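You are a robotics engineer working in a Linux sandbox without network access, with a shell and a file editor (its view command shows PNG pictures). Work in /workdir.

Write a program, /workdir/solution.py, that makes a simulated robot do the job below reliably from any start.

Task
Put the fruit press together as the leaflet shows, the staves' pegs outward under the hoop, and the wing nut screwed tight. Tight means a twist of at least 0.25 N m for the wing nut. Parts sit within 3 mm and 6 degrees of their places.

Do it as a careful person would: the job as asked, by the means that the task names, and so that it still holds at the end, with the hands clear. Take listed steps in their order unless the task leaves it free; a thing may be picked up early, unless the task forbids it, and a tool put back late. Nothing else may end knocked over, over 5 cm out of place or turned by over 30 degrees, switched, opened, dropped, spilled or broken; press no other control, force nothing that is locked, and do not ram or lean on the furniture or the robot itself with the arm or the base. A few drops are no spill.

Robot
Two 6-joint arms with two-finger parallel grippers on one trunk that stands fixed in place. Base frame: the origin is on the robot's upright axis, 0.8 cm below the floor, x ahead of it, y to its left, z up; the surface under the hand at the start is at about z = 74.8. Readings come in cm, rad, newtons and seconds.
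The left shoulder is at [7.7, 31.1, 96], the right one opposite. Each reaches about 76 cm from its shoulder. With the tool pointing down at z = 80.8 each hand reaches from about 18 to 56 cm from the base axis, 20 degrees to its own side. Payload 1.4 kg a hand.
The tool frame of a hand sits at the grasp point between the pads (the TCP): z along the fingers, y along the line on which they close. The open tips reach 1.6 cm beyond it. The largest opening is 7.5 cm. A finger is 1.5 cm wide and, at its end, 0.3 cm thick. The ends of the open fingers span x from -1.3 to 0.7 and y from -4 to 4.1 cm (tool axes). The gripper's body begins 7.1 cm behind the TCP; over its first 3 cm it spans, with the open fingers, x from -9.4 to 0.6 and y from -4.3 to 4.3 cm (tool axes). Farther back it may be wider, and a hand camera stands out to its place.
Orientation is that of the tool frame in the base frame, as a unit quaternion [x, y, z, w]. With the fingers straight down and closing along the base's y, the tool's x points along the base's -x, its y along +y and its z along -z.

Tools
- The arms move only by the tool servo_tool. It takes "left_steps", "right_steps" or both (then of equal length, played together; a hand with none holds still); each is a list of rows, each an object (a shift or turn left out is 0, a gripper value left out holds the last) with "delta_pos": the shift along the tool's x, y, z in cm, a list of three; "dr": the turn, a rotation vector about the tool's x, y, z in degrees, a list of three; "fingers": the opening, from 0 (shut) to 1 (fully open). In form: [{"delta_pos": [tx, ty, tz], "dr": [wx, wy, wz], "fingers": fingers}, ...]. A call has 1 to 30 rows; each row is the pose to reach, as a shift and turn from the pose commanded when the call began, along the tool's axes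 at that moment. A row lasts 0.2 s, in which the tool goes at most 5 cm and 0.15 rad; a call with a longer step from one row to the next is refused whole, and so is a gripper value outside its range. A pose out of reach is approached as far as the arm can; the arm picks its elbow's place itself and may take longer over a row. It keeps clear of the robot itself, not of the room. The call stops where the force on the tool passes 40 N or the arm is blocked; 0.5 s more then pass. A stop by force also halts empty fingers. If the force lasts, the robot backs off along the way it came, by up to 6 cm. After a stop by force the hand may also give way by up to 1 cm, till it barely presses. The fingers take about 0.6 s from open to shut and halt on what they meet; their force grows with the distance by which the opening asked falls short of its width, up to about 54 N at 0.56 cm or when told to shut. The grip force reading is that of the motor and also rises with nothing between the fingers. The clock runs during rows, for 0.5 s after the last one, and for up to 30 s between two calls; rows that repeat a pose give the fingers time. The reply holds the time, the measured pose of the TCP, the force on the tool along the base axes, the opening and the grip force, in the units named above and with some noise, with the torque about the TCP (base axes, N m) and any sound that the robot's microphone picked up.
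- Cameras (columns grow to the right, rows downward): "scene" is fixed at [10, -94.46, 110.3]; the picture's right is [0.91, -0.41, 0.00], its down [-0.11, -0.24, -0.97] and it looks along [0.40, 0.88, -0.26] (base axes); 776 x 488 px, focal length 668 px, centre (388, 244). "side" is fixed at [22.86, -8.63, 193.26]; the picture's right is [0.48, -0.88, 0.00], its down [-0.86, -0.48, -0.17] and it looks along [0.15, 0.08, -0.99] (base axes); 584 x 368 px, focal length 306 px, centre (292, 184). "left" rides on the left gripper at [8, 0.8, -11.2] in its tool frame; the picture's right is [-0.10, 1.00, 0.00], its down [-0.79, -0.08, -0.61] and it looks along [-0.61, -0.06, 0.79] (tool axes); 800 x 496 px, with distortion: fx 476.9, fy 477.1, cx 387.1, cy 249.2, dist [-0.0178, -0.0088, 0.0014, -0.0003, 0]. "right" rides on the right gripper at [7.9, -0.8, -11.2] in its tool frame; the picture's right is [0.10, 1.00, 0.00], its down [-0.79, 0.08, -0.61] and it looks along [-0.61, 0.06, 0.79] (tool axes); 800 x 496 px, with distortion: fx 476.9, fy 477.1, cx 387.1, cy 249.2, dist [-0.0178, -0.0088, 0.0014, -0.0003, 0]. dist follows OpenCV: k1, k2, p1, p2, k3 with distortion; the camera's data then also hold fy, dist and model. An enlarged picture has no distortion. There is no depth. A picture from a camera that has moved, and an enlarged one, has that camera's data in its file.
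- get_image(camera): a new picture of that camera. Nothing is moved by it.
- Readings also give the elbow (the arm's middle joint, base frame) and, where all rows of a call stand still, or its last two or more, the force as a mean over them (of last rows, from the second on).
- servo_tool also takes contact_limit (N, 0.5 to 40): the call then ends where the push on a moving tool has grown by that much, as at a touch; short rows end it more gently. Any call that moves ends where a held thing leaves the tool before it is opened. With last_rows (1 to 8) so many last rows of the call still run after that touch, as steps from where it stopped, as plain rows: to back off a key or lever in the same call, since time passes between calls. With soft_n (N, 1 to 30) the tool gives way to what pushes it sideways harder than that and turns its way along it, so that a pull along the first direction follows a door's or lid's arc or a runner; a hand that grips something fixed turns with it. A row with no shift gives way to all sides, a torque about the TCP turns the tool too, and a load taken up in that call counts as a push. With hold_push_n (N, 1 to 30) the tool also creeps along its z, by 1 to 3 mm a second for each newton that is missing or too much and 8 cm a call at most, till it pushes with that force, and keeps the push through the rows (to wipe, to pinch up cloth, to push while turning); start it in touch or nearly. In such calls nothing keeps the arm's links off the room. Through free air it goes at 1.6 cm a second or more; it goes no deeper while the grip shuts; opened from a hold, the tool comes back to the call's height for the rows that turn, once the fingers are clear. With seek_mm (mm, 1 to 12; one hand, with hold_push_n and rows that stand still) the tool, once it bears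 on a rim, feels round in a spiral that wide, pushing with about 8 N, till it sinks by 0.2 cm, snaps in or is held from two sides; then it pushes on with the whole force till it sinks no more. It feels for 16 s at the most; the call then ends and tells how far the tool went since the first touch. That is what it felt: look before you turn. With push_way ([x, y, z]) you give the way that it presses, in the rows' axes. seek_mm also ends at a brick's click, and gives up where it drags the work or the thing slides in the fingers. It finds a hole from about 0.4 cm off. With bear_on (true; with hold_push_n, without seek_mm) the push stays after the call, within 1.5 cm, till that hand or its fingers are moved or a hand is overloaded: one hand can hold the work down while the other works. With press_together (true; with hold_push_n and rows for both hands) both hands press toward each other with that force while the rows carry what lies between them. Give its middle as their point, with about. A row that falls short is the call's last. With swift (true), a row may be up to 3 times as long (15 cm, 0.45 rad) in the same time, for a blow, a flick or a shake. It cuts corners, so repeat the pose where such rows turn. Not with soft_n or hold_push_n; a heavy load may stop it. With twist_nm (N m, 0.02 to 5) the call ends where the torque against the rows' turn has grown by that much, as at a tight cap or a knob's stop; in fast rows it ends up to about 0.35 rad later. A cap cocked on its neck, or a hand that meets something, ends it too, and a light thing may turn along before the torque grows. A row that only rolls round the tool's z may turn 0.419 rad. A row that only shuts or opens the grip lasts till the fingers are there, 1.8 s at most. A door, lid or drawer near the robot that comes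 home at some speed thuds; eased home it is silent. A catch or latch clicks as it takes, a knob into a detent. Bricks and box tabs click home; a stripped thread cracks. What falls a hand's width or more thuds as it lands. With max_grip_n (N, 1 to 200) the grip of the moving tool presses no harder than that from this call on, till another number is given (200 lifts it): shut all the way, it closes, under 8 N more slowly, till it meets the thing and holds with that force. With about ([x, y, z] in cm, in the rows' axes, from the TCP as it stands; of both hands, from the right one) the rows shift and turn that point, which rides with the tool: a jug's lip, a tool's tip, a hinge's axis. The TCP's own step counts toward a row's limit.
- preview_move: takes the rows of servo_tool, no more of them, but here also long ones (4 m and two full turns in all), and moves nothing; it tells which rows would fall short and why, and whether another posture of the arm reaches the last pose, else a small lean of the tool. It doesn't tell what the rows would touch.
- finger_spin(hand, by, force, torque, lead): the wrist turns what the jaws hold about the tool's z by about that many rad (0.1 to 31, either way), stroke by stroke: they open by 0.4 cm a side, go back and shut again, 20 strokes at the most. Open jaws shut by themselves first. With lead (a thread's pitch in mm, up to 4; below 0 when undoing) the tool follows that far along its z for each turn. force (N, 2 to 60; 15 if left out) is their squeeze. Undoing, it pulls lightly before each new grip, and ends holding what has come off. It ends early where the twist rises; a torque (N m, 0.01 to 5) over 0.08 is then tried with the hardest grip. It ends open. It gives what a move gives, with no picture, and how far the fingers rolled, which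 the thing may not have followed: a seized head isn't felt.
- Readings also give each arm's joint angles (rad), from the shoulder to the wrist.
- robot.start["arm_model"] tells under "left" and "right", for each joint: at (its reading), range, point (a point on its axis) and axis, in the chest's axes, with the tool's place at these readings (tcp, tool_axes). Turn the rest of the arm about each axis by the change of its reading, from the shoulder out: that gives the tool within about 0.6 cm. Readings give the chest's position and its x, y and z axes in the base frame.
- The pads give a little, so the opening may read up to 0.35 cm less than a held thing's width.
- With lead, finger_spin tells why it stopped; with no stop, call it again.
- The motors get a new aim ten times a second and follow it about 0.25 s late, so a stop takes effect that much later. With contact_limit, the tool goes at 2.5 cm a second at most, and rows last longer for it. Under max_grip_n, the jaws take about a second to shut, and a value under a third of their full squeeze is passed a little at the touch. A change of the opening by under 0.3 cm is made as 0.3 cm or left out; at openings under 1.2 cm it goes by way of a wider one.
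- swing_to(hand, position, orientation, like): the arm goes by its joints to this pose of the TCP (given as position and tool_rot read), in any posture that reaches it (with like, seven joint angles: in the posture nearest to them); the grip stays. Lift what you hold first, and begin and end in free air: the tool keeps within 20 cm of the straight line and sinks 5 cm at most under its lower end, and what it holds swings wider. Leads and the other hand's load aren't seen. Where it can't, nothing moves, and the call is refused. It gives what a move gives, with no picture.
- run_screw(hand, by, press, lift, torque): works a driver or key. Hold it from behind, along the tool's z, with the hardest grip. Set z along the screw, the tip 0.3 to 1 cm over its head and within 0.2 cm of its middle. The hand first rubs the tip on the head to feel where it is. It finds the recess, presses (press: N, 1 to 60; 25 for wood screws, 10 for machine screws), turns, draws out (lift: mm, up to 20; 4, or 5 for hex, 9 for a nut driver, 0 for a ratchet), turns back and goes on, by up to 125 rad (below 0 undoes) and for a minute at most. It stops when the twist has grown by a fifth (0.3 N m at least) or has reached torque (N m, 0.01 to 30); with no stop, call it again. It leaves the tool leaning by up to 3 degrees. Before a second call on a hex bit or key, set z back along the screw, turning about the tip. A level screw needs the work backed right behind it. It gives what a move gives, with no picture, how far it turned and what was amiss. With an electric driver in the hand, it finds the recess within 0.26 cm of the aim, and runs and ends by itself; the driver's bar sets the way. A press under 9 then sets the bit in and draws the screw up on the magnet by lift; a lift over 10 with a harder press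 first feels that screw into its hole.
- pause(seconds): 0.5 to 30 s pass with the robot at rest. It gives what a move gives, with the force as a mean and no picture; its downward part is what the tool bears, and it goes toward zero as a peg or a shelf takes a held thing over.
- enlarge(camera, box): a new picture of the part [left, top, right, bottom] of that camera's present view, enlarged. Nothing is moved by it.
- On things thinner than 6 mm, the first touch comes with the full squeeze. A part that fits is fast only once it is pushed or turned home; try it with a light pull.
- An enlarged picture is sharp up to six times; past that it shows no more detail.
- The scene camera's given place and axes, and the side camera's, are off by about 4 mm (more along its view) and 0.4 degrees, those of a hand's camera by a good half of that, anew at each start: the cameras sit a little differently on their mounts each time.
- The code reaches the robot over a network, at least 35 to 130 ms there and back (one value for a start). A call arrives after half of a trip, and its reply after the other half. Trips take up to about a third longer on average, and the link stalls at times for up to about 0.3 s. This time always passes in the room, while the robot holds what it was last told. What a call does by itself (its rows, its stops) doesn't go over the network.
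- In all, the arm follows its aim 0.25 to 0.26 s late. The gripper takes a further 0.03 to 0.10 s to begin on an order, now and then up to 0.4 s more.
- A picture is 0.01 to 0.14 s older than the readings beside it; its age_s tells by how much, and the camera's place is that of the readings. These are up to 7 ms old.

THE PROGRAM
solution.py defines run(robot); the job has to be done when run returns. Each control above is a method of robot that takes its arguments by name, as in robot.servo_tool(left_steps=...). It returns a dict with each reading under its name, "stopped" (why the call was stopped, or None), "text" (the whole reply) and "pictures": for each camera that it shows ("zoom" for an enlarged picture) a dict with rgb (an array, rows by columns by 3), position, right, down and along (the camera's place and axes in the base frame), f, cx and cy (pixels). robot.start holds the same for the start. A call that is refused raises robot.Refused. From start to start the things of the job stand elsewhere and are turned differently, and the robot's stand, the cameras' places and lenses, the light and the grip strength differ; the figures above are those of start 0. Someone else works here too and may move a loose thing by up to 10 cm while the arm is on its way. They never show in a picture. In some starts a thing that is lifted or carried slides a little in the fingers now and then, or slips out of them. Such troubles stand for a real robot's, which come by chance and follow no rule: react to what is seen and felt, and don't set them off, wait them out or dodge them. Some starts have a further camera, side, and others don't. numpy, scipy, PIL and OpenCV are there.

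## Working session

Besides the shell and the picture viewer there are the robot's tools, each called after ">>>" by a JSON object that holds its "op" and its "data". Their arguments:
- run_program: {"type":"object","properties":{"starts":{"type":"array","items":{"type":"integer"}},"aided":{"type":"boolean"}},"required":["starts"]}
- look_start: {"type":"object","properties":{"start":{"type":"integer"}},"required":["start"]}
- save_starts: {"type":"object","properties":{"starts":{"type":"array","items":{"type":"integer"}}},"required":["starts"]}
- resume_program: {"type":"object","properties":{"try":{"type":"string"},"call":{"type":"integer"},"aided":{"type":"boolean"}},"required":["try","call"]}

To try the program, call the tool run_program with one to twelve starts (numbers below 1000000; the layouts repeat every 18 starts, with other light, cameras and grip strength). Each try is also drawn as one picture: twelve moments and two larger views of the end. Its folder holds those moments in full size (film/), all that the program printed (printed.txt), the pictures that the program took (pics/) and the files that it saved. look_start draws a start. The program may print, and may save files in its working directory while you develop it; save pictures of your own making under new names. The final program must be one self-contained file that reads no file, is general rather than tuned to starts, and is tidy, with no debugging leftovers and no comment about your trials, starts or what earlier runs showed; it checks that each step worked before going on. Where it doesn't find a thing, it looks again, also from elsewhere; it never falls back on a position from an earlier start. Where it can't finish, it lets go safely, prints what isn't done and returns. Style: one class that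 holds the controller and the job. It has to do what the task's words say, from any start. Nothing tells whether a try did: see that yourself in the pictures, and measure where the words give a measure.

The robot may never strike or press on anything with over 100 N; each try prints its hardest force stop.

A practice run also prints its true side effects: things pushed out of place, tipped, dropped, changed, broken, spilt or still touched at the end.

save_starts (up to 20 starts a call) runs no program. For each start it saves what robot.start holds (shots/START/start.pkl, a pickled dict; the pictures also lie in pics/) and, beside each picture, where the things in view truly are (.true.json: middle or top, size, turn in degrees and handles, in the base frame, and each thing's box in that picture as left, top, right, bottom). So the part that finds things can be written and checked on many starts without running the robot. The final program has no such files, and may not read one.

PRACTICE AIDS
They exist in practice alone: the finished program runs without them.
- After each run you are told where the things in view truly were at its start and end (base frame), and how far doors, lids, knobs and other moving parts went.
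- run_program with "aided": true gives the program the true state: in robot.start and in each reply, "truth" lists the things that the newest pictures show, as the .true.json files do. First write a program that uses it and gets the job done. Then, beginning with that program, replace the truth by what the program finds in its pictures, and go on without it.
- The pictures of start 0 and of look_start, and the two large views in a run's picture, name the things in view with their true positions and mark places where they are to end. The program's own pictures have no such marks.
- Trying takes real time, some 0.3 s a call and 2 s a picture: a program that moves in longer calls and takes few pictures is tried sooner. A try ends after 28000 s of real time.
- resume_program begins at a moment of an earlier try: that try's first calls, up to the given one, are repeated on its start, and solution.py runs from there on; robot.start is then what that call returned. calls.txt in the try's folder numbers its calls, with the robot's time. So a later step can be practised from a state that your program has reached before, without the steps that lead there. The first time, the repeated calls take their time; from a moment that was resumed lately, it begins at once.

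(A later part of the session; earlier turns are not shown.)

```bash
cd /workdir && cat src/a_head.py src/c_parts.py; cat tools/dev.py
```

```text
"""Assembles the fruit press as its leaflet shows.

Lengths are in cm and angles in rad. Poses are 4 x 4 matrices in the base frame, lifted so that
the table top is at z = 0. The parts are known by their shapes, whose edges are fitted to the
pictures; one Kalman filter keeps track of the parts, the cameras and the errors of the arms.
"""
import itertools
from types import SimpleNamespace

import cv2
import numpy as np
from scipy import ndimage
from scipy.spatial import ConvexHull
from scipy.spatial.transform import Rotation

X, Y, UP = np.eye(3)
DEG = np.pi / 180


# ---------------------------------------------------------------- poses

def length(vectors):
    return np.sqrt(np.einsum("...i,...i", vectors, vectors))


def unit(vectors):
    vectors = np.asarray(vectors, float)
    return vectors / (length(vectors)[..., None] + 1e-12)


def crossing(vector):
    """The matrix that takes the cross product with a vector."""
    x, y, z = vector
    return np.array([[0, -z, y], [z, 0, -x], [-y, x, 0]])


def rot(vector):
    return cv2.Rodrigues(np.array(vector, float))[0]


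def rotvec(matrix):
    return Rotation.from_matrix(matrix).as_rotvec()


def pose(position=(0, 0, 0), rotation=np.eye(3)):
    result = np.eye(4)
    result[:3, :3], result[:3, 3] = rotation, position
    return result


def turn(angle, axis=UP):
    return pose(rotation=rot(np.multiply(axis, angle)))


def facing(position, z, y):
    """The pose with this z axis whose y axis is nearest to y."""
    x = unit(np.cross(y, z))
    return pose(position, np.c_[x, np.cross(unit(z), x), unit(z)])


def inverse(frame):
    return np.linalg.inv(frame)


def apply(frame, points):
    return np.asarray(points, float) @ frame[:3, :3].T + frame[:3, 3]


def raised(frame, height):
    return pose(UP * height) @ frame


def nudged(frame, step):
    """The frame shifted by step[:3] and turned about its own origin by step[3:]."""
    return pose(frame[:3, 3] + step[:3], rot(step[3:]) @ frame[:3, :3])


def difference(frame, origin):
    """The step that nudges origin onto frame."""
    return np.r_[frame[:3, 3] - origin[:3, 3], rotvec(frame[:3, :3] @ origin[:3, :3].T)]


def lever(offset):
    """Turns the step of a frame into that of a point which rides on it at this offset."""
    result = np.eye(6)
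    result[:3, 3:] = -crossing(offset)
    return result


def apart(first, second):
    """Distance and angle between poses."""
    cosine = ((first[..., :3, :3] * second[..., :3, :3]).sum((-1, -2)) - 1) / 2
    return length(first[..., :3, 3] - second[..., :3, 3]), np.arccos(np.clip(cosine, -1, 1))


def heading(vector):
    return np.arctan2(vector[1], vector[0])


def circle(count):
    return np.arange(count) * 2 * np.pi / count


def level(angle):
    return np.array([np.cos(angle), np.sin(angle), 0])


def spread_out(points, gap):
    """Indices of some of the points, such that none is farther than gap from a chosen one."""
    chosen, distances = [], np.full(len(points), np.inf)
    while distances.max() > gap:
        chosen.append(distances.argmax())
        distances = np.minimum(distances, length(points - points[chosen[-1]]))
    return np.array(chosen)


# ---------------------------------------------------------------- the things on the table

def both(size):
    return -size, size


def rectangle(x, y, z):
    return [(x, y, z), (-x, y, z), (-x, -y, z), (x, -y, z)]


def rest_poses(shape, twins):
    """The ways in which a shape can lie on the table, upright first; its origin is its middle."""
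    planes, rests = ConvexHull(shape.corners).equations, []
    for plane in sorted(planes, key=lambda plane: (plane[2] > -0.9999, -plane[3])):
        up, height = -plane[:3], -plane[3]
        rest = raised(inverse(facing((0, 0, 0), up, Y if abs(up[1]) < 0.7 else X)), height)
        sole = apply(inverse(rest), [(0.08 * height + 0.05) * level(angle) for angle in circle(8)])
        steady = (sole @ planes[:, :3].T + planes[:, 3]).max() < 1e-6
        if steady and all(old[2, :3] @ twin[:3, :3] @ up < 0.97 for old in rests for twin in twins):
            rests.append(rest)
    return rests


def grips_for(pinches, twins):
    """All ways to hold a part: the tool's pose in its axes, the jaws' gap and a cost."""
    jaws = {}
    for (point, axis, gap, cost), twin, sign in itertools.product(pinches, twins, (-1, 1)):
        frame = twin @ facing(point, X if axis is UP else -UP, sign * axis)
        jaws[tuple(frame[:3, 1::2].round(3).flat)] = frame, gap, cost
    slants = [turn(angle, Y) @ pose(-PAD) for angle in circle(36)]
    tools = np.array([frame @ slant for frame, _, _ in jaws.values() for slant in slants])
    gaps, costs = (np.repeat([jaw[k] for jaw in jaws.values()], len(slants)) for k in (1, 2))
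    return SimpleNamespace(tools=tools, gaps=gaps, costs=costs)


def make_kind(name, stuff, solids, blocks, pinches=(), twins=(), mass=0.0, spacing=0.25, tilts=()):
    """A kind of thing.

    A pinch is a point, the way that the jaws close, their gap and a cost. Twins are the turns that
    leave it the same. From the tilts (degrees and axis), it tips back upright by itself.
    """
    shape, twins = make_shape(solids, spacing), np.array([np.eye(4), *twins])
    tilts = [turn(sign * angle * DEG, axis) for angle, axis in tilts for sign in (-1, 1)]
    some = spread_out(shape.points, 3 * spacing)
    return SimpleNamespace(
        name=name, stuff=stuff, shape=shape, blocks=blocks, twins=twins, mass=mass, riders=(),
        grips=grips_for(pinches, twins[:4]),
        leanings=[raised(tilt, -apply(tilt, shape.corners)[:, 2].min()) for tilt in tilts],
        rests=rest_poses(shape, twins) if mass else [np.eye(4)], size=length(shape.corners).max(),
        outline=shape.points[some], outward=unit(shape.sides[some].sum(1)))


PAD = np.array([-0.35, 0, 0.75])
FLIPS = [turn(np.pi, axis) for axis in (X, Y, UP)]
FLOOR, SLOT_TOP, SPINDLE_TOP, PITCH = 3.0, 4.4, 15.0, 0.175
PLATE_MIDDLE = np.array([0, 2.3, 0.95])


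def pan_kind():
    solids = [lathe([(9.36, 2.52), (9.6, 4.16), (9.22, 4.16), (9.1, FLOOR)], 64, RED),
              lathe([(0.6, FLOOR), (0.6, 14.82), (0.48, 14.94)], 16, STEEL),
              box(both(4.56), both(0.1), (FLOOR, 3.94), RED),
              box(both(1.65), (-12.15, -9.3), (2.52, 2.88), RED)]
    solids += [box((k * 1.36, k * 1.65), (-12.15, -9.3), (2.88, 3.91), RED) for k in (-1, 1)]
    corner = [(4.98, 1.92), (6.69, 1.92), (6.69, 2.77), (6.09, 3.37), (4.88, 2.16)]
    socket = [box(xs, both(1.92), (FLOOR, 4.35), MIRROR, STEEL)
              for xs in ((4.98, 5.31), (6.36, 6.69))]
    socket.append(prism(corner, FLOOR, 4.35, MIRROR, STEEL))
    solids += [placed(turn(angle), solid) for angle in circle(8) for solid in socket]
    blocks = [column(9.6, (0, FLOOR)), column(9.6, (0, 4.2), 0.4), column(7, (0, SLOT_TOP), 2),
              column(0.6, (0, SPINDLE_TOP)), block(both(1.65), (-12.2, -9.4), (2.5, 4))]
    pinches = [(5.5 * UP, level(angle), 1.2, 0) for angle in circle(24)[:12]]
    return make_kind("pan", RED, solids, blocks, pinches, spacing=0.4)


def plate_kind():
    outline = [4.87 * level(angle)[:2] for angle in np.linspace(0.051, np.pi - 0.051, 24)]
    outline += [(-0.74, 0.25), (-0.74, 0.73), (0.74, 0.73), (0.74, 0.25)]
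    handle = both(0.67), (1.36, 4.24), (1.37, 3.54)
    solids = [prism(outline, 0.03, 1.37, DARKWOOD), box(*handle, DARKWOOD)]
    blocks = [block(both(x), (0.25, y), (0, 1.4)) for x, y in ((4.8, 2.2), (4, 3.7), (2.6, 4.8))]
    blocks = np.array(blocks + [block(*handle)]) - np.r_[PLATE_MIDDLE, np.zeros(5)]
    pinches = [((0, 0.7, 2), X, 1.4, 0), ((0, 1.4, 2), X, 1.4, 0.3), ((0, 0.5, 2), Y, 2.9, 1)]
    pinches += [((0, 1.4, 2.4), X, 1.4, 6)] + [((x, 0.2, -0.2), Y, 4.5, 6) for x in both(1.5)]
    return make_kind("half plate", DARKWOOD, [placed(pose(-PLATE_MIDDLE), s) for s in solids],
                     blocks, pinches, mass=0.04, tilts=[(40, X), (50, Y)])


def beech_kind():
    pinches = [((0, 2.3, 1.3), X, 2.2, 0), ((0, 0, 1.3), X, 2.2, 0), ((0, 0, 1.1), Y, 7, 4),
               ((0.3, 0, 0), UP, 4, 0), ((0.3, 2.3, 0), UP, 4, 0.5)]
    return make_kind("beech block", BEECH, [box(both(1.07), both(3.46), both(1.94), BEECH)],
                     [block(both(1.1), both(3.5), both(2))], pinches, FLIPS, 0.045)


def drilled_kind():
    half = [0.68 * level(angle)[:2] for angle in np.linspace(np.pi / 2, -np.pi / 2, 11)]
    half += [(0, -1.68), (3.97, -1.68), (3.97, 1.68), (0, 1.68)]
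    solids = [placed(turn(angle), prism(half, -1.75, 1.75, BEECH)) for angle in circle(2)]
    pinches = [((0, 0, 0.6), Y, 3.4, 0), ((2.8, 0, 0.6), Y, 3.4, 1), ((1.8, 0.5, 0), UP, 3.6, 0)]
    return make_kind("drilled block", BEECH, solids, [block(both(4), both(1.7), both(1.8))],
                     pinches, FLIPS, 0.065)


def stave_kind():
    solids = [loft([rectangle(1.89, 0.5, -4.96), rectangle(1.89, 0.5, 4.37),
                    rectangle(1.65, 0.29, 4.92)], OAK),
              placed(pose((0, 0, 1.73), rot(X * np.pi / 2)),
                     lathe([(0.33, 0.5), (0.33, 1.32)], 12, PEG))]
    blocks = [block(both(1.9), both(0.5), both(5)), block(both(0.33), (-1.35, 0), (1.4, 2.1))]
    pinches = [((0, 0, 3.5), Y, 1, 0), ((0, 0, 3.5), X, 3.8, 1.5), ((0, 0, 0), X, 3.8, 1.5)]
    pinches += [((0, y, 1), X, 3.8, 2) for y in both(0.7)]
    return make_kind("stave", OAK, solids, blocks, pinches, mass=0.03)


def hoop_kind():
    lugs = [((k * 6.9, k * 9.57), both(0.68), both(0.76)) for k in (-1, 1)]
    solids = [lathe([(6.68, -0.78), (7.04, -0.78), (7.04, 0.78), (6.68, 0.78)], 64, BAND, True)]
    solids += [box(*lug, BAND, STEEL) for lug in lugs]
    blocks = [column(7.04, both(0.8), 0.36)] + [block(*lug) for lug in lugs]
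    pinches = [((8.4, 0, z), Y, 1.4, 2 * z) for z in (0.25, 0.6)]
    return make_kind("hoop", BAND, solids, blocks, pinches, FLIPS, 0.2, 0.35)


def disc_kind():
    profile = [(0.64, -0.56), (2.69, -0.56), (2.69, 0.45), (2.59, 0.55), (0.64, 0.55)]
    twins = [turn(angle) @ flip for angle in circle(24) for flip in (np.eye(4), FLIPS[0])]
    return make_kind("disc", BLACK, [lathe(profile, 36, BLACK, True)], [column(2.7, both(0.6))],
                     [((0, 0, z), Y, 5.4, z) for z in (0.45, 0.75)], twins[1:], 0.19, 0.2)


def nut_kind():
    wing = loft([[(x, -y, low), (x, y, low), (x, y, low + 1.5), (x, -y, low + 1.5)]
                 for x, y, low in ((1.2, 0.59, -0.9), (4.37, 0.43, -0.11))], GLOSS)
    profile = [(0.63, -1.47), (1.41, -1.47), (1.41, 0.7), (1.3, 0.86), (0.63, 0.86)]
    hub = lathe(profile, 24, GLOSS, True)
    blocks = [column(1.4, (-1.5, 0.9)), block(both(4.4), both(0.55), (-0.9, 1.4))]
    pinches = [(-0.1 * UP, level(flat * DEG), 2.8, cost)
               for flat, cost in ((67.5, 0), (112.5, 0.8))]
    pinches.append(((0, 0.8, -0.3), UP, 2.3, 2))
    return make_kind("wing nut", RED, [hub, wing, placed(FLIPS[2], wing)], blocks,
                     pinches, FLIPS[2:], 0.12, 0.2, [(30, X)])


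def rack_kind():
    ys, zs = [-5.49, -4.09, -2.91, 2.91, 4.09, 5.49], (0, 1.32)
    xs = [-13] + [6.2 * k + x for k in (-1.5, -0.5, 0.5, 1.5) for x in both(1.98)] + [13]
    solids = [box(both(13), ys[i:i + 2], zs, BEECH) for i in (0, 2, 4)]
    solids += [box(xs[j:j + 2], ys[i:i + 2], zs, BEECH) for i in (1, 3) for j in range(0, 10, 2)]
    solids.append(box(both(12), both(4.5), (0, 0.4), BEECH))
    return make_kind("rack", BEECH, solids, [block(both(13), both(5.5), (0, 1.4))], spacing=0.6)


def leaflet_kind():
    """The leaflet's board, with its origin in the middle of its lower edge."""
    board = both(21), (0, 30), (-0.4, 0)
    stand = block(*board[:2], (-20, 0))
    kind = make_kind("leaflet", PAPER, [box(*board, PAPER)], [stand], spacing=1)
    kind.rests = [raised(turn(60 * DEG, X), 0.4)]
    return kind


PAN, PLATE, BLOCK, DRILLED = pan_kind(), plate_kind(), beech_kind(), drilled_kind()
STAVE, HOOP, DISC, NUT = stave_kind(), hoop_kind(), disc_kind(), nut_kind()
RACK, LEAFLET = rack_kind(), leaflet_kind()
ON_THE_TABLE = [PAN, RACK, LEAFLET, DRILLED, HOOP, DISC, NUT] + [PLATE, BLOCK] * 2 + [STAVE] * 8


import sys,os,pickle,json,time,glob
sys.path.insert(0,'/workdir/tools')
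exec(compile(''.join(open(f).read() for f in sorted(glob.glob('/workdir/src/*.py'))),'/workdir/tmp/all.py','exec'))
open('/workdir/tmp/all.py','w').write(''.join(open(f).read() for f in sorted(glob.glob('/workdir/src/*.py'))))
from mont import mont
from truth import truth
np.set_printoptions(precision=3,suppress=True,linewidth=200)
exec(open('/workdir/tools/devfun.py').read())
def records(path):
    R=[]
    with open(path+'/rec.pkl','rb') as f:
        while True:
            try: R.append(pickle.load(f))
            except EOFError: return R
def decoded(r): return {**r,'pictures':{c:{**p,'rgb':cv2.imdecode(p['rgb'],1)} for c,p in r['pictures'].items()}}
class Loose:
    """replays a record picture by picture"""
    Refused=KeyError
    def __init__(s,path): s.R=records(path); s.start=decoded(s.R[0][2]); s.n=0
    def __getattr__(s,name):
        def f(**k):
            j=next(i for i in range(s.n+1,len(s.R)) if s.R[i][0] in('get_image','enlarge'))
            if name in('get_image','enlarge'):
                j=next(i for i in range(j,len(s.R)) if s.R[i][1].get('camera')==k['camera']); s.R.insert(s.n+1,s.R.pop(j)) if s.R[j-1][0]=='enlarge' else None
                s.n=next(i for i in range(s.n+1,len(s.R)) if s.R[i][0] in('get_image','enlarge')); return decoded(s.R[s.n][2])
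            return next(s.R[i][2] for i in range(j,-1,-1) if 'left_position' in s.R[i][2])
        return f
Press.debug=lambda s,v:None; Press.trace=lambda s,*a:None; Press.keep=lambda s,*a:None
Press.note=lambda s,*a,level=1:print(*a) if level<=VERB[0] else None
VERB=[1]
def surveyed(path):
    P=Press(Loose(path)); out=[]
    def keep(n,v): out.append(v); raise StopIteration
    P.keep=keep; P.route=lambda arm,goal:goal[None]
    try: P.survey()
    except StopIteration: pass
    return P,out[0]
def refit(P,views,kind,make,par,rounds=6,sig=.3):
    """fits shape parameters; make(**par) gives a shape"""
    names=list(par); p0=dict(par)
    for it in range(rounds):
        s=kind.shape=make(**par); D=[]
        for n in names:
            e=make(**{**par,n:par[n]+1e-4}).ends; D.append((e[s.edge,0]+s.along[:,None]*(e[s.edge,1]-e[s.edge,0])-s.points)/1e-4)
        D=np.array(D); H=np.eye(len(names))/sig**2; g=np.array([p0[n]-par[n] for n in names])/sig**2; sup=[]
        for v,others,things in views:
            d=render(v,others,blank(v))
            for t in things:
                e=visible_edges(v,d,t)
                if len(e.points)<30: continue
                W=np.diag([.1]*3+[.004]*3)**2; f=fit_edges(v,t.pose,e,W); sup.append(f.support)
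                blur=max(1.2,6*(1-1.3*it/rounds))*v.f/apart(v.pose,t.pose)[0]/13
                pl,wo=find_steps(v,e,project(v,apply(t.pose,e.points))[0],int(3*blur)+2); b=wo*np.exp(-.5*((pl-(f.slopes@f.step)[:,None]*(it>rounds/2))/blur)**2)
                m=pl[np.arange(len(b)),b.argmax(1)]; w=b.max(1)/(b.max(1)+.25)/blur**2/3
                J=np.c_[f.slopes,np.einsum('pnj,nj->np',D[:,e.index],f.slopes[:,:3]@t.pose[:3,:3])]
                A=J.T*w@J; c=J.T*w@m; K=A[6:,:6]@inverse(A[:6,:6]+inverse(W)); H+=A[6:,6:]-K@A[:6,6:]; g+=c[6:]-K@c[:6]
        for n,x in zip(names,np.linalg.solve(H,g)): par[n]+=float(x)
        print(np.mean(sup).round(2),end=' ')
    print(kind.name,{n:round(x,2) for n,x in par.items()})
def traces(path):
    R=[]
    with open(path+'/trace.pkl','rb') as f:
        while True:
            try: R.append(pickle.load(f))
            except EOFError: return R
def start_of(path): return pickle.load(open(path+'/rec.pkl','rb'))[2]
_KINDS=[PAN,PLATE,BLOCK,DRILLED,STAVE,HOOP,DISC,NUT,RACK,LEAFLET]
class _Up(pickle.Unpickler):
    def persistent_load(s,n): return next(k for k in _KINDS if k.name==n)
def state(folder,n):
    P=Press.__new__(Press); d,P.extra=_Up(open(f'/workdir/runs/{folder}/st/{n}.pkl','rb')).load(); vars(P).update(d); return P
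def plan_map(P,sites=(),out='tmp/a.jpg',k=3):
    im=np.where(P.table>0,230,90).astype(np.uint8)
    im=cv2.cvtColor(cv2.resize(im,None,fx=k,fy=k,interpolation=0),cv2.COLOR_GRAY2BGR)
    def dot(p,c,r=0): q=((p-CORNER)/CELL*k).astype(int); cv2.circle(im,(int(q[1]),int(q[0])),r,c,-1)
    for t in P.things:
        if not t.lost:
            for p in apply(t.pose,t.kind.shape.points): dot(p,(0,0,255))
    for s in sites: dot(s[-1][:3,3],(0,160,0),2)
    for a in P.arms: dot(P.foot(a)+(5,0,0),(255,0,0),5)
    im=im[::-1,::-1]
    if out: cv2.imwrite(out,im)
    return im
class _Pk(pickle.Pickler):
    def persistent_id(s,o): return next((k.name for k in _KINDS if k is o),None) if type(o) is SimpleNamespace else None
def cached(folder):
    f=f'/workdir/tmp/sv_{folder}.pkl'
    if not os.path.exists(f):
        P,views=surveyed('/workdir/runs/'+folder)
        for v in views: del v.drawing
        _Pk(open(f,'wb')).dump(({k:v for k,v in vars(P).items() if k not in('robot','keep','route')},views))
    P=Press.__new__(Press); d,views=_Up(open(f,'rb')).load(); vars(P).update(d); P.prepare(views); return P,views
def end_truth(folder):
    import re
    L=int(folder.split('start')[1]); T=[dict(t) for t in truth(L%18)]
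    if L==49: [t for t in T if t['name']=='press pan'][0]['centre']=np.add([t for t in T if t['name']=='press pan'][0]['centre'],(-2.5,-5.4,0))
    return T
def true_things(P,L):
    T=truth(L%18); z=[t for t in T if t['name']=='press pan'][0]; G=P.pan.pose@inverse(true_pose(z))
    return [SimpleNamespace(kind=KIND[t['name']],pose=G@true_pose(t)) for t in T]
def found(folder):
    P=Press.__new__(Press); d,views=_Up(open(f'/workdir/tmp/fd_{folder}.pkl','rb')).load(); vars(P).update(d); P.prepare(views); return P,views
def crops(P,views,point,things,out='tmp/a.jpg',r=14,cols=6,w=260):
    ims=[]
    for k,v in enumerate(views):
        px,d=project(v,np.array(point,float))
        if d<3 or not inside(v,px,-30): continue
        im=overlay(P,v,1,things); h=int(r*v.f/d); im=cv2.getRectSubPix(im,(2*h,2*h),tuple(map(float,np.clip(px,0,v.size-1))))
        im=cv2.resize(im,(w,w),interpolation=cv2.INTER_CUBIC); cv2.putText(im,str(k),(5,20),0,.7,(255,255,255),2); ims.append(im)
    while len(ims)%cols: ims.append(np.zeros((w,w,3),np.uint8))
    cv2.imwrite(out,np.vstack([np.hstack(ims[i:i+cols]) for i in range(0,len(ims),cols)]))
class Exact:
    """replays a record call by call from a checkpoint"""
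    Refused=KeyError
    def __init__(s,path,n): s.R=records(path); s.start=decoded(s.R[0][2]); s.n=n
    def __getattr__(s,name):
        def f(**k):
            s.n+=1; assert s.R[s.n][0]==name,(s.n,name,s.R[s.n][0]); return decoded(s.R[s.n][2])
        return f
def replay(folder,n):
    P=state(folder,n); P.robot=Exact('runs/'+folder,n); return P
```

```bash
cd /workdir && sed -n 1,75p src/e_arm.py; ./lg 059_start259 200 | grep -n "before hoop" ; ./lg 059_start259 200 | sed -n '/before hoop/,/before disc/p' | head -150
```

```text
# ---------------------------------------------------------------- arms

JOINTS = [0, 1, 3, 4, 5, 6]
FINGER_FRONT = 0.64
# Cuts through a finger: the tool's z, the x of the finger's back edge, and its thickness.
FINGER = np.array([(-6.3, -9.3, 2.23), (-5.6, -9.2, 2.42), (-4.6, -5.4, 2.06),
                   (-1.0, -2.79, 0.59), (1.2, -1.3, 0.24), (1.72, -0.61, 0.24)])
FULL_GAP = 7.5
HAND_CORNERS = np.array([(x, side * y, z, 1) for side in (-1, 1) for x, y, z in (
    (0.6, 0, 1.6), (-1, 0, 1.5), (0.6, 4.5, -5.8), (-9.4, 4.5, -5.6), (10, 1.5, -12))])
HAND_BLOCKS = [block((-9.4, 0.7), both(6.2), (-9, -4.6)), block((-5.4, 0.7), both(5.5), (-4.6, -1)),
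               block((-2.8, 0.7), both(4.4), (-1, 1.7))]
TRUNK = (-10, 17), both(45), (-17.5, -10.5)


def make_chain(model):
    """The joints of an arm in the chest's axes, and the rods that stand for its links."""
    points, axes = np.array(model["point"])[JOINTS], unit(np.array(model["axis"])[JOINTS])
    tool = pose(model["tcp"], Rotation.from_matrix(np.array(model["tool_axes"]).T).as_matrix())
    twists = np.zeros((6, 4, 4))
    for twist, point, axis in zip(twists, points, axes):
        twist[:3, :3], twist[:3, 3] = crossing(axis), np.cross(point, axis)
    wrist = points[5] + axes[5] * (axes[5] @ (points[4] - points[5]))
    crook = points[2] + rot(-0.55 * axes[2]) @ unit(points[3] - points[2]) * 8
    rods = [(0, points[0] - UP * 4, points[1], 5.0), (1, points[1], points[2], 4.5),
            (2, points[2], crook, 4.5), (2, crook, points[3], 3.8),
            (3, points[3], points[4], 3.5), (3, wrist, 1.6 * points[4] - 0.6 * wrist, 3.6)]
    rods += [(5, apply(tool, start), apply(tool, end), radius) for start, end, radius in (
        ((-4.4, 0, -16), (-4.4, 0, -10), 3.6), ((-1, 0, -11.7), (7, 0, -11.7), 1.2),
        ((8.8, -0.8, -12.2), (8.8, 0.8, -12.2), 1.8))]
    return SimpleNamespace(
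        points=points, axes=axes, tool=tool, twists=twists, wrist=wrist, rods=rods,
        at=np.array(model["at"])[JOINTS], limits=np.array(model["range"])[JOINTS])


def link_moves(chain, joints):
    """How each link has moved from where the chain has it; for any number of postures."""
    angles, twists = (joints - chain.at)[..., None, None], chain.twists
    moves = np.eye(4) + np.sin(angles) * twists + (1 - np.cos(angles)) * (twists @ twists)
    for k in range(1, 6):
        moves[..., k, :, :] = moves[..., k - 1, :, :] @ moves[..., k, :, :]
    return moves


def forward(chain, joints):
    return link_moves(chain, joints)[..., 5, :, :] @ chain.tool


def moved(moves, points):
    return np.einsum("...ij,...j->...i", moves[..., :3, :3], points) + moves[..., :3, 3]


def joint_lines(chain, moves):
    return moved(moves, chain.points), np.einsum("...ij,...j->...i", moves[..., :3, :3], chain.axes)


def jacobian(chain, joints):
    """The tool's step for a turn of each joint."""
    moves = link_moves(chain, joints)
    points, axes = joint_lines(chain, moves)
    return np.c_[np.cross(axes, apply(moves[5], chain.tool[:3, 3]) - points), axes].T


def weight_torques(chain, joints, weights=None):
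    """Joint torques (N m) from weights (link, kg, point); by default from the arm's own."""
    if weights is None:
        middles = (chain.points[1:] + chain.points[:-1]) / 2
        weights = [(1, 1.47, middles[1]), (2, 0.98, middles[2]), (3, 0.47, middles[3]),
                   (4, 0.4, chain.points[5]), (5, 0.7, apply(chain.tool, (-4.4, 0, -10)))]
    moves = link_moves(chain, joints)
    points, axes = joint_lines(chain, moves)
    return sum(-0.0981 * mass * (np.arange(6) <= link)
               * np.cross(axes, moved(moves[..., [link], :, :], point) - points)[..., 2]
               for link, mass, point in weights)

154:[818|533|284] CHECKPOINT before hoop 533
[818|533|284] CHECKPOINT before hoop 533
[818|533|284] plan hoop 9.1 [('l', [58.0, 28.0], 20, 1.4), ('l', [39.0, -7.0], 20, 1.4)]
[834|541|286]   in hand [0.02 0.   0.02 0.02 0.18 0.11]
[839|543|287]   in hand [-0.02  0.01  0.07 -0.05 -0.04  0.1 ]
[851|552|290]   try 0 aim [0. 0.] hover [ 0.08 -0.18  3.57] -> [-0.1  -0.01  2.4  -0.14 -0.17 -0.14] [-0.9, -1.1, 2.2]
[853|553|290]   down 0 [ 0.17 -0.15  0.99 -0.84 -0.98  0.45] [-1.6, -0.8, 6.1]
[855|554|290]   down 3 [-0.11 -0.04  0.4  -0.38 -0.31 -0.03] [-3.6, -2.0, 6.8]
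[857|555|290]   down 6 [-0.14 -0.08 -0.23 -0.14 -0.11 -0.1 ] [-2.7, 0.4, 8.4]
[857|558|293]   centre [-0.12 -0.06  0.55 -0.3  -4.23  0.26] [-2.7, 0.4, 8.4]
[862|564|296]   centre [-0.12 -0.06  0.55 -0.28 -4.35  0.31] [-2.9, -0.3, 4.2]
[867|570|299]   centre [-0.12 -0.06  0.55 -0.26 -4.37  0.33] [-3.5, 0.0, 4.3]
[871|576|302]   centre [-0.12 -0.06  0.55 -0.25 -4.35  0.33] [-2.5, -0.6, 2.4]
[881|585|305]   LEFT hoop [-0.12 -0.05  0.55 -0.26 -4.31  0.59]
[901|593|308]   poked [ 0.13 -0.18  0.07] [0.5, -0.5, 2.7]
[904|594|308]   poked [-0.18 -0.5  -0.76] [-1.3, -2.8, 3.6]
[911|595|308]   poked [ 0.09 -0.22 -0.22] [-0.1, 0.2, -3.4]
[912|599|311] mended hoop [-0.12 -0.05  0.55] [-0.12 -0.07  0.27  2.17 -0.78 -1.23]
[923|605|314]   poked [-0.1   0.15  0.01] [0.5, 0.0, 2.1]
[925|606|314]   poked [-0.09 -0.1  -0.2 ] [-0.1, 0.2, 3.2]
[931|607|314]   poked [-0.02  0.   -0.11] [-1.0, 0.3, -2.9]
[933|611|317] mended hoop [-0.12 -0.07  0.27] [-0.06 -0.17  0.19  1.42  0.67 -1.3 ]
[933|611|317] LOOK FOR stave [45. -6.  2.] 3
[943|619|322] CHECKPOINT look 619
[943|619|326]   peg 0.15 0.0 0.15
[943|619|326]   found [45.2 -6.5  8.1] [0. 0. 1.] [0.81 0.54]
[943|619|326] UNDO hoop for stave
[943|619|326] plan hoop 7.1 [('r', [39.0, -7.0], 9, 1.4), ('r', [44.0, -34.0], 10, 1.4)]
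[962|626|328]   refit hoop 0.55 0.55 [ 0.  -0.   0.  -0.   0.5  0. ]
[962|626|328]   in hand [-0.16 -0.02  0.07 -0.22  0.64  0.29]
[966|628|329]   in hand [-0.1  -0.03  0.05 -0.18  0.29  0.28]
[975|634|330] plan stave 12.1 [('r', [45.0, -6.0], 10, 1.0), ('r', [30.0, -29.0], 10, 1.0), ('r', [30.0, -29.0], 10, 1.0), ('r', [45.0, -6.0], 10, 1.0)]
[980|636|331]   refit stave 0.52 0.72 [-0.2  0.1 -0.  -0.   2.6 -0.3]
[980|636|332]   peg 0.04 0.35 -0.16
[980|636|332] LOOK FOR stave [43. -2.  2.] 3
[990|644|337] CHECKPOINT look 644
[990|644|341]   peg 0.38 -0.7 1.09
[990|644|341]   found [44.  -5.1 10.5] [ 0.51 -0.03  0.86] [0.84 0.54]
[990|644|341] plan stave 9.5 [('r', [44.0, -5.0], 41, 1.0), ('r', [43.0, -2.0], 10, 1.0)]
[1000|647|342]   peg 0.3 -0.09 1.39
[1006|651|343]   in hand [ 0.07  0.01  0.26 -0.25 -0.05  0.07]
[1010|653|344]   in hand [ 0.1   0.01  0.25 -0.16 -0.11  0.05]
[1023|662|347]   try 0 aim [0. 0.] hover [0.2  0.18 2.01] -> [ 0.18  0.06  1.22  0.18 -0.38 -0.33] [5.5, 3.6, 10.3]
[1033|671|350]   try 1 aim [-0.07 -0.02] hover [0.01 0.07 1.97] -> [-0.11 -0.17  1.39 -0.09  0.   -0.13] [4.3, 2.2, 10.2]
[1041|678|353]   try 2 aim [0.02 0.07] hover [-0.03  0.05  1.78] -> [-0.06  0.01  0.16 -0.06  0.2   0.05] [0.2, 0.5, 1.2]
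[1042|679|353]   down 0 [ 0.02 -0.11  0.04 -0.22  0.16 -0.19] [2.3, 3.6, 8.0]
[1047|685|356]   peg 0.79 0.03 1.76
[1047|685|356]   LEFT stave [ 0.02 -0.08  0.04 -0.25 -0.08  0.08]
[1047|685|356] LOOK FOR stave [46. -6.  2.] 4
[1058|693|361] CHECKPOINT look 693
[1058|693|365]   peg 0.45 -0.21 0.66
[1058|693|365]   found [45.2 -6.4  8.1] [ 0.   -0.01  1.  ] [0.87 0.73]
[1058|693|365] plan hoop 8.6 [('r', [45.0, -34.0], 10, 1.4), ('r', [39.0, -7.0], 10, 1.4)]
[1071|699|367]   in hand [-0.03  0.06  0.03  0.21 -0.16  0.17]
[1075|701|368]   refit hoop 0.6 0.61 [ 0.1  0.1  0.  -0.9  1.1 -0.3]
[1075|701|368]   in hand [-0.17  0.08  0.11  0.27  0.65  0.24]
[1086|710|371]   try 0 aim [0. 0.] hover [0.07 0.06 3.3 ] -> [-0.02  0.02  2.33  0.    0.09 -0.03] [9.5, 5.7, 1.6]
[1089|711|371]   down 0 [-0.1   0.13  1.25  0.75 -0.77 -0.12] [2.1, 0.9, 7.0]
[1091|712|371]   down 3 [-0.21 -0.08 -0.17  0.24  0.39  0.05] [-2.1, -1.3, 4.4]
[1091|715|374]   centre [-0.17 -0.08  0.31  0.5   1.7  -0.12] [-2.1, -1.3, 4.4]
[1096|721|377]   centre [-0.1  -0.06  0.34  0.39  2.03  0.01] [2.7, 1.8, 2.5]
[1102|727|380]   centre [-0.08 -0.05  0.36  0.42  2.1  -0.  ] [6.8, 4.1, -1.8]
[1107|733|383]   LEFT hoop [-0.45 -0.1   0.07  0.35 -0.7  -0.25]
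[1119|743|387]   centre [-0.45 -0.08  0.1   0.73 -0.48 -0.51] [-3.6, -3.1, 0.2]
[1124|749|390]   centre [-0.09  0.06  0.13  0.57 -0.18 -0.43] [-5.9, -2.4, -1.7]
[1128|754|393]   centre [-0.03  0.05  0.16  0.44  0.04 -0.28] [-9.8, -5.8, -2.3]
[1133|760|396] mended hoop [-0.45 -0.1   0.07] [-0.13 -0.05  0.1   0.67 -0.4  -0.22]
[1133|760|396] CHECKPOINT before disc 760
```

```bash
cd /workdir && sed -n '/^def make_seat/,$p' src/c_parts.py src/e_arm.py | head -60; grep -n "SHIFT =\|DROP =\|SLIDE =\|FOUND =\|PLAY =" src/*; sed -n '/^def try_out/,/^def overlaps/p' src/d_vision.py; ls runs/059_start259/dbg | wc -l
```

```text
src/e_arm.py:205:PLAY = np.array([1, 1.5, 2, 3, 3, 3]) * 1e-3
src/e_arm.py:206:FOUND = 0.5
src/e_arm.py:210:SHIFT = np.array([0.3, 0.3, 0.03, 0.005, 0.005, 0.05])
src/e_arm.py:211:SLIDE = np.array([0.2, 0.02, 0.2, 0.003, 0.05, 0.003])
src/e_arm.py:212:DROP = np.array([0.15, 0.15, 0.2, 0.03, 0.03, 0.03])
def try_out(kind, frame, views, spread):
    """Fits a guess to views. Its merit grows with all that the views confirm of it."""
    guess = SimpleNamespace(kind=kind, pose=frame, views=views, spread=spread)
    wobble = np.diag([0.2] * 3 + [0.005] * 3) ** 2
    for scale in (1, 0.6, 0.3):
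        doubt, results = spread @ spread.T * scale ** 2, [(0, 1e-3, 0)]
        for view in (cropped(view, guess) for view in views):
            riders = [altered(rider, pose=guess.pose @ rider.local) for rider in kind.riders]
            drawing = render(view, [guess] + riders, view.drawing)
            edges = visible_edges(view, drawing, guess)
            if len(edges.points) > 20:
                fit = fit_edges(view, guess.pose, edges, doubt + wobble)
                gain = doubt @ inverse(np.eye(6) + fit.information @ (doubt + wobble))
                guess.pose = nudged(guess.pose, gain @ fit.pull)
                doubt = doubt - gain @ fit.information @ doubt
                covered = drawing.owners[drawing.face_at[::2, ::2]] == id(guess)
                colour = evidence(view, kind.stuff)[covered].sum() / (covered.sum() + 1)
                results.append((fit.support + 0.3 * min(colour - 0.3, 0), fit.weight, fit.peg))
        supports, weights, pegs = np.transpose(results)
        guess.peg = pegs @ (supports > FOUND)
        guess.pegs = pegs[1:] * (supports[1:] > FOUND)  # DEV
        guess.support = np.average(supports, weights=weights)
        guess.merit = (supports - 0.35) @ weights
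        if guess.support < 0.5 - 0.2 * scale:
            break
    return guess


def try_around(kind, frame, views, spread):
    """The best of some fits that begin around a frame."""
    return max((try_out(kind, nudged(frame, spread @ step), views, 0.6 * spread)
                for step in GUESSES[:12]), key=lambda guess: guess.merit)


def overlaps(thing, other):
469
```

```bash
cd /workdir && cat src/d_vision.py | sed -n 1,260p
```

```text
# ---------------------------------------------------------------- pictures

# Per material: brightness, redness and blueness against the table's (logarithms), and their spread.
LOOKS = np.array([
    [[-0.20, 0.01, -0.01], [0.55, 0.05, 0.06]],
    [[-0.60, 1.18, 0.08], [0.55, 0.28, 0.08]],
    [[0.35, 0.26, 0.10], [0.55, 0.07, 0.08]],
    [[-0.70, 0.80, 0.11], [0.60, 0.40, 0.11]],
    [[-0.30, 0.18, 0.06], [0.70, 0.08, 0.08]],
    [[-0.85, 0.38, 0.02], [0.50, 0.20, 0.22]],
    [[-0.05, 0.54, -0.26], [0.60, 0.09, 0.11]],
    [[0.40, 0.41, -0.15], [0.65, 0.07, 0.08]],
    [[-0.35, 0.62, 0.02], [0.60, 0.12, 0.07]],
    [[-0.60, 0.25, 0.17], [0.55, 0.06, 0.08]],
    [[0.70, 0.28, 0.12], [0.60, 0.07, 0.08]],
    [[-0.45, 0.95, 0.08], [0.60, 0.45, 0.10]]], np.float32)
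TONE_AXES = np.array([[1 / 3, 1, 0], [1 / 3, -1, -1], [1 / 3, 0, 1]], np.float32)
GREEN = np.array([0, -1, -0.7])
GUESSES = np.vstack([np.zeros(6), np.random.default_rng(0).normal(size=(700, 6))])


def tones(colours):
    colours = colours.astype(np.float32)
    return (np.log(colours + 14) - 0.3 * np.log(280 - colours)) @ TONE_AXES


def likeness(tone, stuff):
    """How well tones, taken against the table's, suit a material, from 0 to 1."""
    odd = (tone - LOOKS[stuff, 0]) / LOOKS[stuff, 1]
    return np.square(np.square(8 / (8 + np.einsum("...i,...i", odd, odd))))


def greenest(image):
    """The tone of what is greenest in a picture."""
    tone = tones(image[::4, ::4]).reshape(-1, 3)
    return np.median(tone[tone @ GREEN >= np.percentile(tone @ GREEN, 94)], axis=0)


def table_tone(image, green):
    """The tone of the table top, which is about so green; None where too little of it shows."""
    tone = tones(image[::4, ::4]).reshape(-1, 3)
    chosen = ((tone - green) @ GREEN > -0.14) & (np.abs(tone - green)[:, 1] < 0.14)
    return np.median(tone[chosen], axis=0) if chosen.mean() > 0.04 else None


def camera_pose(picture):
    axes = np.array([picture[key] for key in ("right", "down", "along")], float).T
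    return pose(picture["position"], Rotation.from_matrix(axes).as_matrix())


def make_view(picture):
    """A picture, a little smoothed and without distortion."""
    image = np.ascontiguousarray(picture["rgb"])
    f, centre = picture["f"], np.array([picture["cx"], picture["cy"]]) - 0.5
    if picture.get("dist") is not None:
        lens = np.array([[f, 0, centre[0]], [0, picture.get("fy", f), centre[1]], [0, 0, 1]])
        ideal = np.array([[f, 0, centre[0]], [0, f, centre[1]], [0, 0, 1]])
        maps = cv2.initUndistortRectifyMap(lens, np.array(picture["dist"], float), None, ideal,
                                           image.shape[1::-1], cv2.CV_32FC1)
        image = cv2.remap(image, *maps, cv2.INTER_CUBIC, borderMode=cv2.BORDER_REPLICATE)
    return SimpleNamespace(image=cv2.GaussianBlur(image, (0, 0), 0.7), f=f, centre=centre,
                           size=np.array(image.shape[1::-1]))


def altered(thing, /, **changes):
    return SimpleNamespace(**{**vars(thing), **changes})


def project(view, points):
    """Pixels and depths of points."""
    local = (points - view.pose[:3, 3]) @ view.pose[:3, :3]
    return view.centre + view.f * local[..., :2] / np.maximum(local[..., 2:], 0.1), local[..., 2]


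def inside(view, pixels, margin=0):
    return ((pixels >= margin) & (pixels <= view.size - 1 - margin)).all(-1)


def pick_pixels(image, pixels):
    columns = np.clip(np.rint(pixels[..., 0]), 0, image.shape[1] - 1).astype(int)
    rows = np.clip(np.rint(pixels[..., 1]), 0, image.shape[0] - 1).astype(int)
    return image[rows, columns]


def cropped(view, thing):
    """The part of a view, and of its drawing, around a thing."""
    pixels = project(view, apply(thing.pose, thing.kind.outline))[0]
    low = np.clip(pixels.min(0) - 30, 0, view.size - 10).astype(int)
    high = np.clip(pixels.max(0) + 30, low + 10, view.size).astype(int)
    window, drawing = np.s_[low[1]:high[1], low[0]:high[0]], view.drawing
    return altered(view, image=view.image[window], centre=view.centre - low, size=high - low,
                   drawing=altered(drawing, nearness=drawing.nearness[window],
                                   face_at=drawing.face_at[window]))


def blank(view):
    return SimpleNamespace(nearness=np.full(view.size[::-1], 1e-3, np.float32),
                           face_at=np.zeros(view.size[::-1], np.int16),
                           owners=[0], stuffs=[TABLE], normals=[UP])


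def render(view, things, under):
    """Adds things to a drawing, which has each pixel's nearness (1 / depth) and face."""
    nearness, face_at = under.nearness.copy(), under.face_at.copy()
    columns, rows = ((np.arange(n) - c).astype(np.float32) for n, c in zip(view.size, view.centre))
    owners, stuffs, normals = [under.owners], [under.stuffs], [under.normals]
    first = len(under.owners)
    for thing in things:
        shape = thing.kind.shape
        pixels, depths = project(view, apply(thing.pose, shape.corners))
        if depths.max() < 1 or (pixels.max(0) < 0).any() or (pixels.min(0) > view.size).any():
            continue
        frame = inverse(view.pose) @ thing.pose
        outward = shape.normals @ frame[:3, :3].T
        offsets = (outward * apply(frame, shape.anchors)).sum(1)
        for k in np.flatnonzero(offsets < -1e-3):
            outline, depth = pixels[shape.faces[k]], depths[shape.faces[k]].tolist()
            left, top = np.maximum(outline.min(0), 0).astype(int)
            right, bottom = np.minimum(outline.max(0) + 2, view.size).astype(int)
            if left >= right or top >= bottom or min(depth) < 2:
                continue
            mask = np.zeros((bottom - top, right - left), np.uint8)
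            cv2.fillPoly(mask, [np.rint((outline - (left, top)) * 16).astype(np.int32)], 1, shift=4)
            a, b, c = (outward[k] / offsets[k] / (view.f, view.f, 1)).tolist()
            plane = np.clip(a * columns[left:right] + c + b * rows[top:bottom, None],
                            1 / max(depth), 1 / min(depth))
            window = np.s_[top:bottom, left:right]
            front = mask.view(bool) & (plane > nearness[window])
            np.copyto(nearness[window], plane, where=front)
            face_at[window][front] = first + k
        owners.append([id(thing)] * len(shape.faces))
        stuffs.append(shape.stuffs)
        normals.append(shape.normals @ thing.pose[:3, :3].T)
        first += len(shape.faces)
    return SimpleNamespace(nearness=nearness, face_at=face_at, owners=np.concatenate(owners),
                           stuffs=np.concatenate(stuffs), normals=np.concatenate(normals))


def visible_edges(view, drawing, thing):
    """The edge points of a thing that should show, with the materials on either side."""
    shape = thing.kind.shape
    eye = apply(inverse(thing.pose), view.pose[:3, 3])
    front = np.einsum("nij,nj->ni", shape.sides, eye - shape.points) > 0
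    sharp = (shape.sides[:, 0] * shape.sides[:, 1]).sum(1) < 0.6
    chosen = np.flatnonzero((front[:, 0] != front[:, 1]) | (sharp & front.all(1)))
    points = shape.points[chosen]
    pixels, depths = project(view, apply(thing.pose, points))
    run = project(view, apply(thing.pose, points + 0.01 * shape.ways[chosen]))[0] - pixels
    across = unit(run[:, ::-1] * (1, -1))
    keep = inside(view, pixels, 4) & (depths > 2) & (length(run) * depths / view.f > 0.002)
    beside = pixels[:, None] + np.array([-1.6, 1.6, -4, 4])[:, None] * across[:, None]
    faces = pick_pixels(drawing.face_at, beside)
    gaps = 1 / pick_pixels(drawing.nearness, beside) - depths[:, None]
    own = drawing.owners[faces] == id(thing)
    keep &= (gaps[:, :2].max(1) > -0.05 - 2 * depths / view.f) & own[:, :2].any(1)
    keep &= ~(~own & (gaps < -0.6)).any(1)
    stuffs, normals = drawing.stuffs[faces[:, :2]], drawing.normals[faces[:, :2]]
    keep &= (stuffs[:, 0] != stuffs[:, 1]) | ((normals[:, 0] * normals[:, 1]).sum(1) < 0.85)
    return SimpleNamespace(points=points[keep], across=across[keep], stuffs=stuffs[keep],
                           index=chosen[keep],  # DEV
                           own=own[keep, :2], share=keep.sum() / max(len(keep), 1))


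def find_steps(view, edges, pixels, reach):
    """Across each edge point, within reach pixels: where the colour steps, and how aptly."""
    offsets = np.arange(-reach - 3, reach + 4)
    line = pixels[:, None] + offsets[:, None] * edges.across[:, None]
    along = (edges.across[:, ::-1] * (1, -1))[:, None]
    values = sum(cv2.remap(view.image, (line + k * along).astype(np.float32), None,
                           cv2.INTER_LINEAR, borderMode=cv2.BORDER_REPLICATE) / np.float32(3)
                 for k in (-1.5, 0, 1.5))
    tone, slope = tones(values) - view.table, length(values[:, 2:] - values[:, :-2])
    before, here, after = slope[:, 1:-3], slope[:, 2:-2], slope[:, 3:-1]
    contrast = here / (length(values[:, 3:-3]) + 40)
    vague = 0.1 + 0.4 * np.clip(np.abs(tone[..., 0] + 0.05) / 0.6 - 1.1, 0, 1)
    suits = [np.maximum(likeness(tone[:, window], edges.stuffs[:, [side]]) ** 0.6,
                        vague[:, window] + 0.17 * ~edges.own[:, [side]])
             for side, window in enumerate((np.s_[1:-5], np.s_[5:-1]))]
    worth = contrast ** 2 / (contrast ** 2 + 0.08 ** 2) * np.minimum(suits[0] * suits[1] * 2, 1)
    shift = 0.5 * (after - before) / np.maximum(2 * here - before - after, 1e-3)
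    return offsets[3:-3] + np.clip(shift, -0.5, 0.5), worth * ((here >= before) & (here > after))


def fit_edges(view, frame, edges, doubt):
    """Fits the edges of a thing at frame, whose place against the camera has covariance doubt.

    Gives the step that the thing should take, what the picture alone says of it (an information
    matrix and vector), and the share of the edges that were found.
    """
    points = apply(frame, edges.points)
    pixels, depths = project(view, points)
    inward = -((pixels - view.centre) * edges.across).sum(1)
    push = (np.c_[view.f * edges.across, inward] / depths[:, None]) @ view.pose[:3, :3].T
    slopes = np.c_[push, np.cross(points - frame[:3, 3], push)]
    grain = max(1.0, 0.035 * view.f / depths.mean())
    unsure = np.percentile(np.sqrt(((slopes @ doubt) * slopes).sum(1)), 90)
    reach = int(min(2.5 * unsure + 3 * grain + 1, 60))
    places, worth = find_steps(view, edges, pixels, reach)
    root, trust, step = np.linalg.cholesky(doubt), inverse(doubt), np.zeros(6)
    some, scale = np.arange(0, len(points), len(points) // 200 + 1), 1.2
    while scale * unsure > 1.5 * grain:
        blur = max(grain, scale * unsure / 4)
        field = ndimage.gaussian_filter1d(worth[some], blur, axis=1, mode="constant") * 2.5 * blur
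        field = np.pad(field / (field + 0.5), ((0, 0), (1, 1)))
        tries = step + scale * GUESSES @ root.T
        cells = np.clip(tries @ slopes[some].T + reach + 1.5, 0, 2 * reach + 2).astype(int)
        merit = field[np.arange(len(some)), cells].mean(1)
        merit = merit - 0.003 * ((tries @ trust) * tries).sum(1)
        step, scale = tries[merit.argmax()], scale * 0.6
    for blur in np.array([2, 1.5, 1.2, 1, 1]) * grain:
        belief = worth * np.exp(-0.5 * ((places - (slopes @ step)[:, None]) / blur) ** 2)
        found = 1.25 * belief.max(1) / (belief.max(1) + 0.25)
        weighted = slopes.T * found / blur ** 2 / max(3, found.sum() / 80)
        information = weighted @ slopes
        pull = weighted @ places[np.arange(len(points)), belief.argmax(1)]
        step = np.linalg.solve(information + trust, pull)
    plain = np.where(edges.stuffs[:, 0] == edges.stuffs[:, 1], 0.25, 1)
    peg = (found - 0.4) @ (edges.own & (edges.stuffs == PEG)).any(1) / 20
    return SimpleNamespace(step=step, information=information, pull=pull, peg=peg,
                           found=found, miss=places[np.arange(len(points)), belief.argmax(1)], slopes=slopes,  # DEV
                           support=np.average(found, weights=plain),
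                           weight=edges.share * plain.mean())


def in_sight(view, points):
    """The pixels of points, and which of them nothing in the view's drawing hides."""
    pixels, depths = project(view, points)
    shown = inside(view, pixels) & (depths > 3)
    shown[shown] = pick_pixels(view.drawing.nearness, pixels[shown]) * depths[shown] < 1
    return pixels, shown


def evidence(view, stuff):
    """At half size: how much a view speaks for a material, not the table or what is drawn."""
    tone = tones(view.image[::2, ::2]) - view.table
    drawn = view.drawing.stuffs[view.drawing.face_at[::2, ::2]]
    suits, known = likeness(tone, stuff), np.maximum(likeness(tone, TABLE), likeness(tone, drawn))
    return (suits - known) / (suits + known + 0.05)


# ---------------------------------------------------------------- searching

CELL = 0.6
CORNER, CELLS = np.array([12, -72, 0.3]), np.array([132, 240, 26])
SPOTS = CORNER + CELL * np.moveaxis(np.indices((*CELLS[:2], 1)), 0, -1)[:, :, 0]
ANYHOW = [pose((0, 0, np.nan), matrix) for matrix in Rotation.random(1200, 0).as_matrix()]


def cell_of(points):
    cells = np.clip(np.rint((points - CORNER) / CELL), 0, CELLS - 1).astype(np.int32)
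    return tuple(np.moveaxis(cells, -1, 0))


def table_top(views):
    """For each column of cells, how far it is inside the table's edges."""
    green = np.zeros(CELLS[:2], bool)
    for view in views:
        pixels, shown = in_sight(view, SPOTS)
        tone = tones(pick_pixels(view.image, pixels)) - view.table
        green |= shown & (likeness(tone, TABLE) > 0.4)
```

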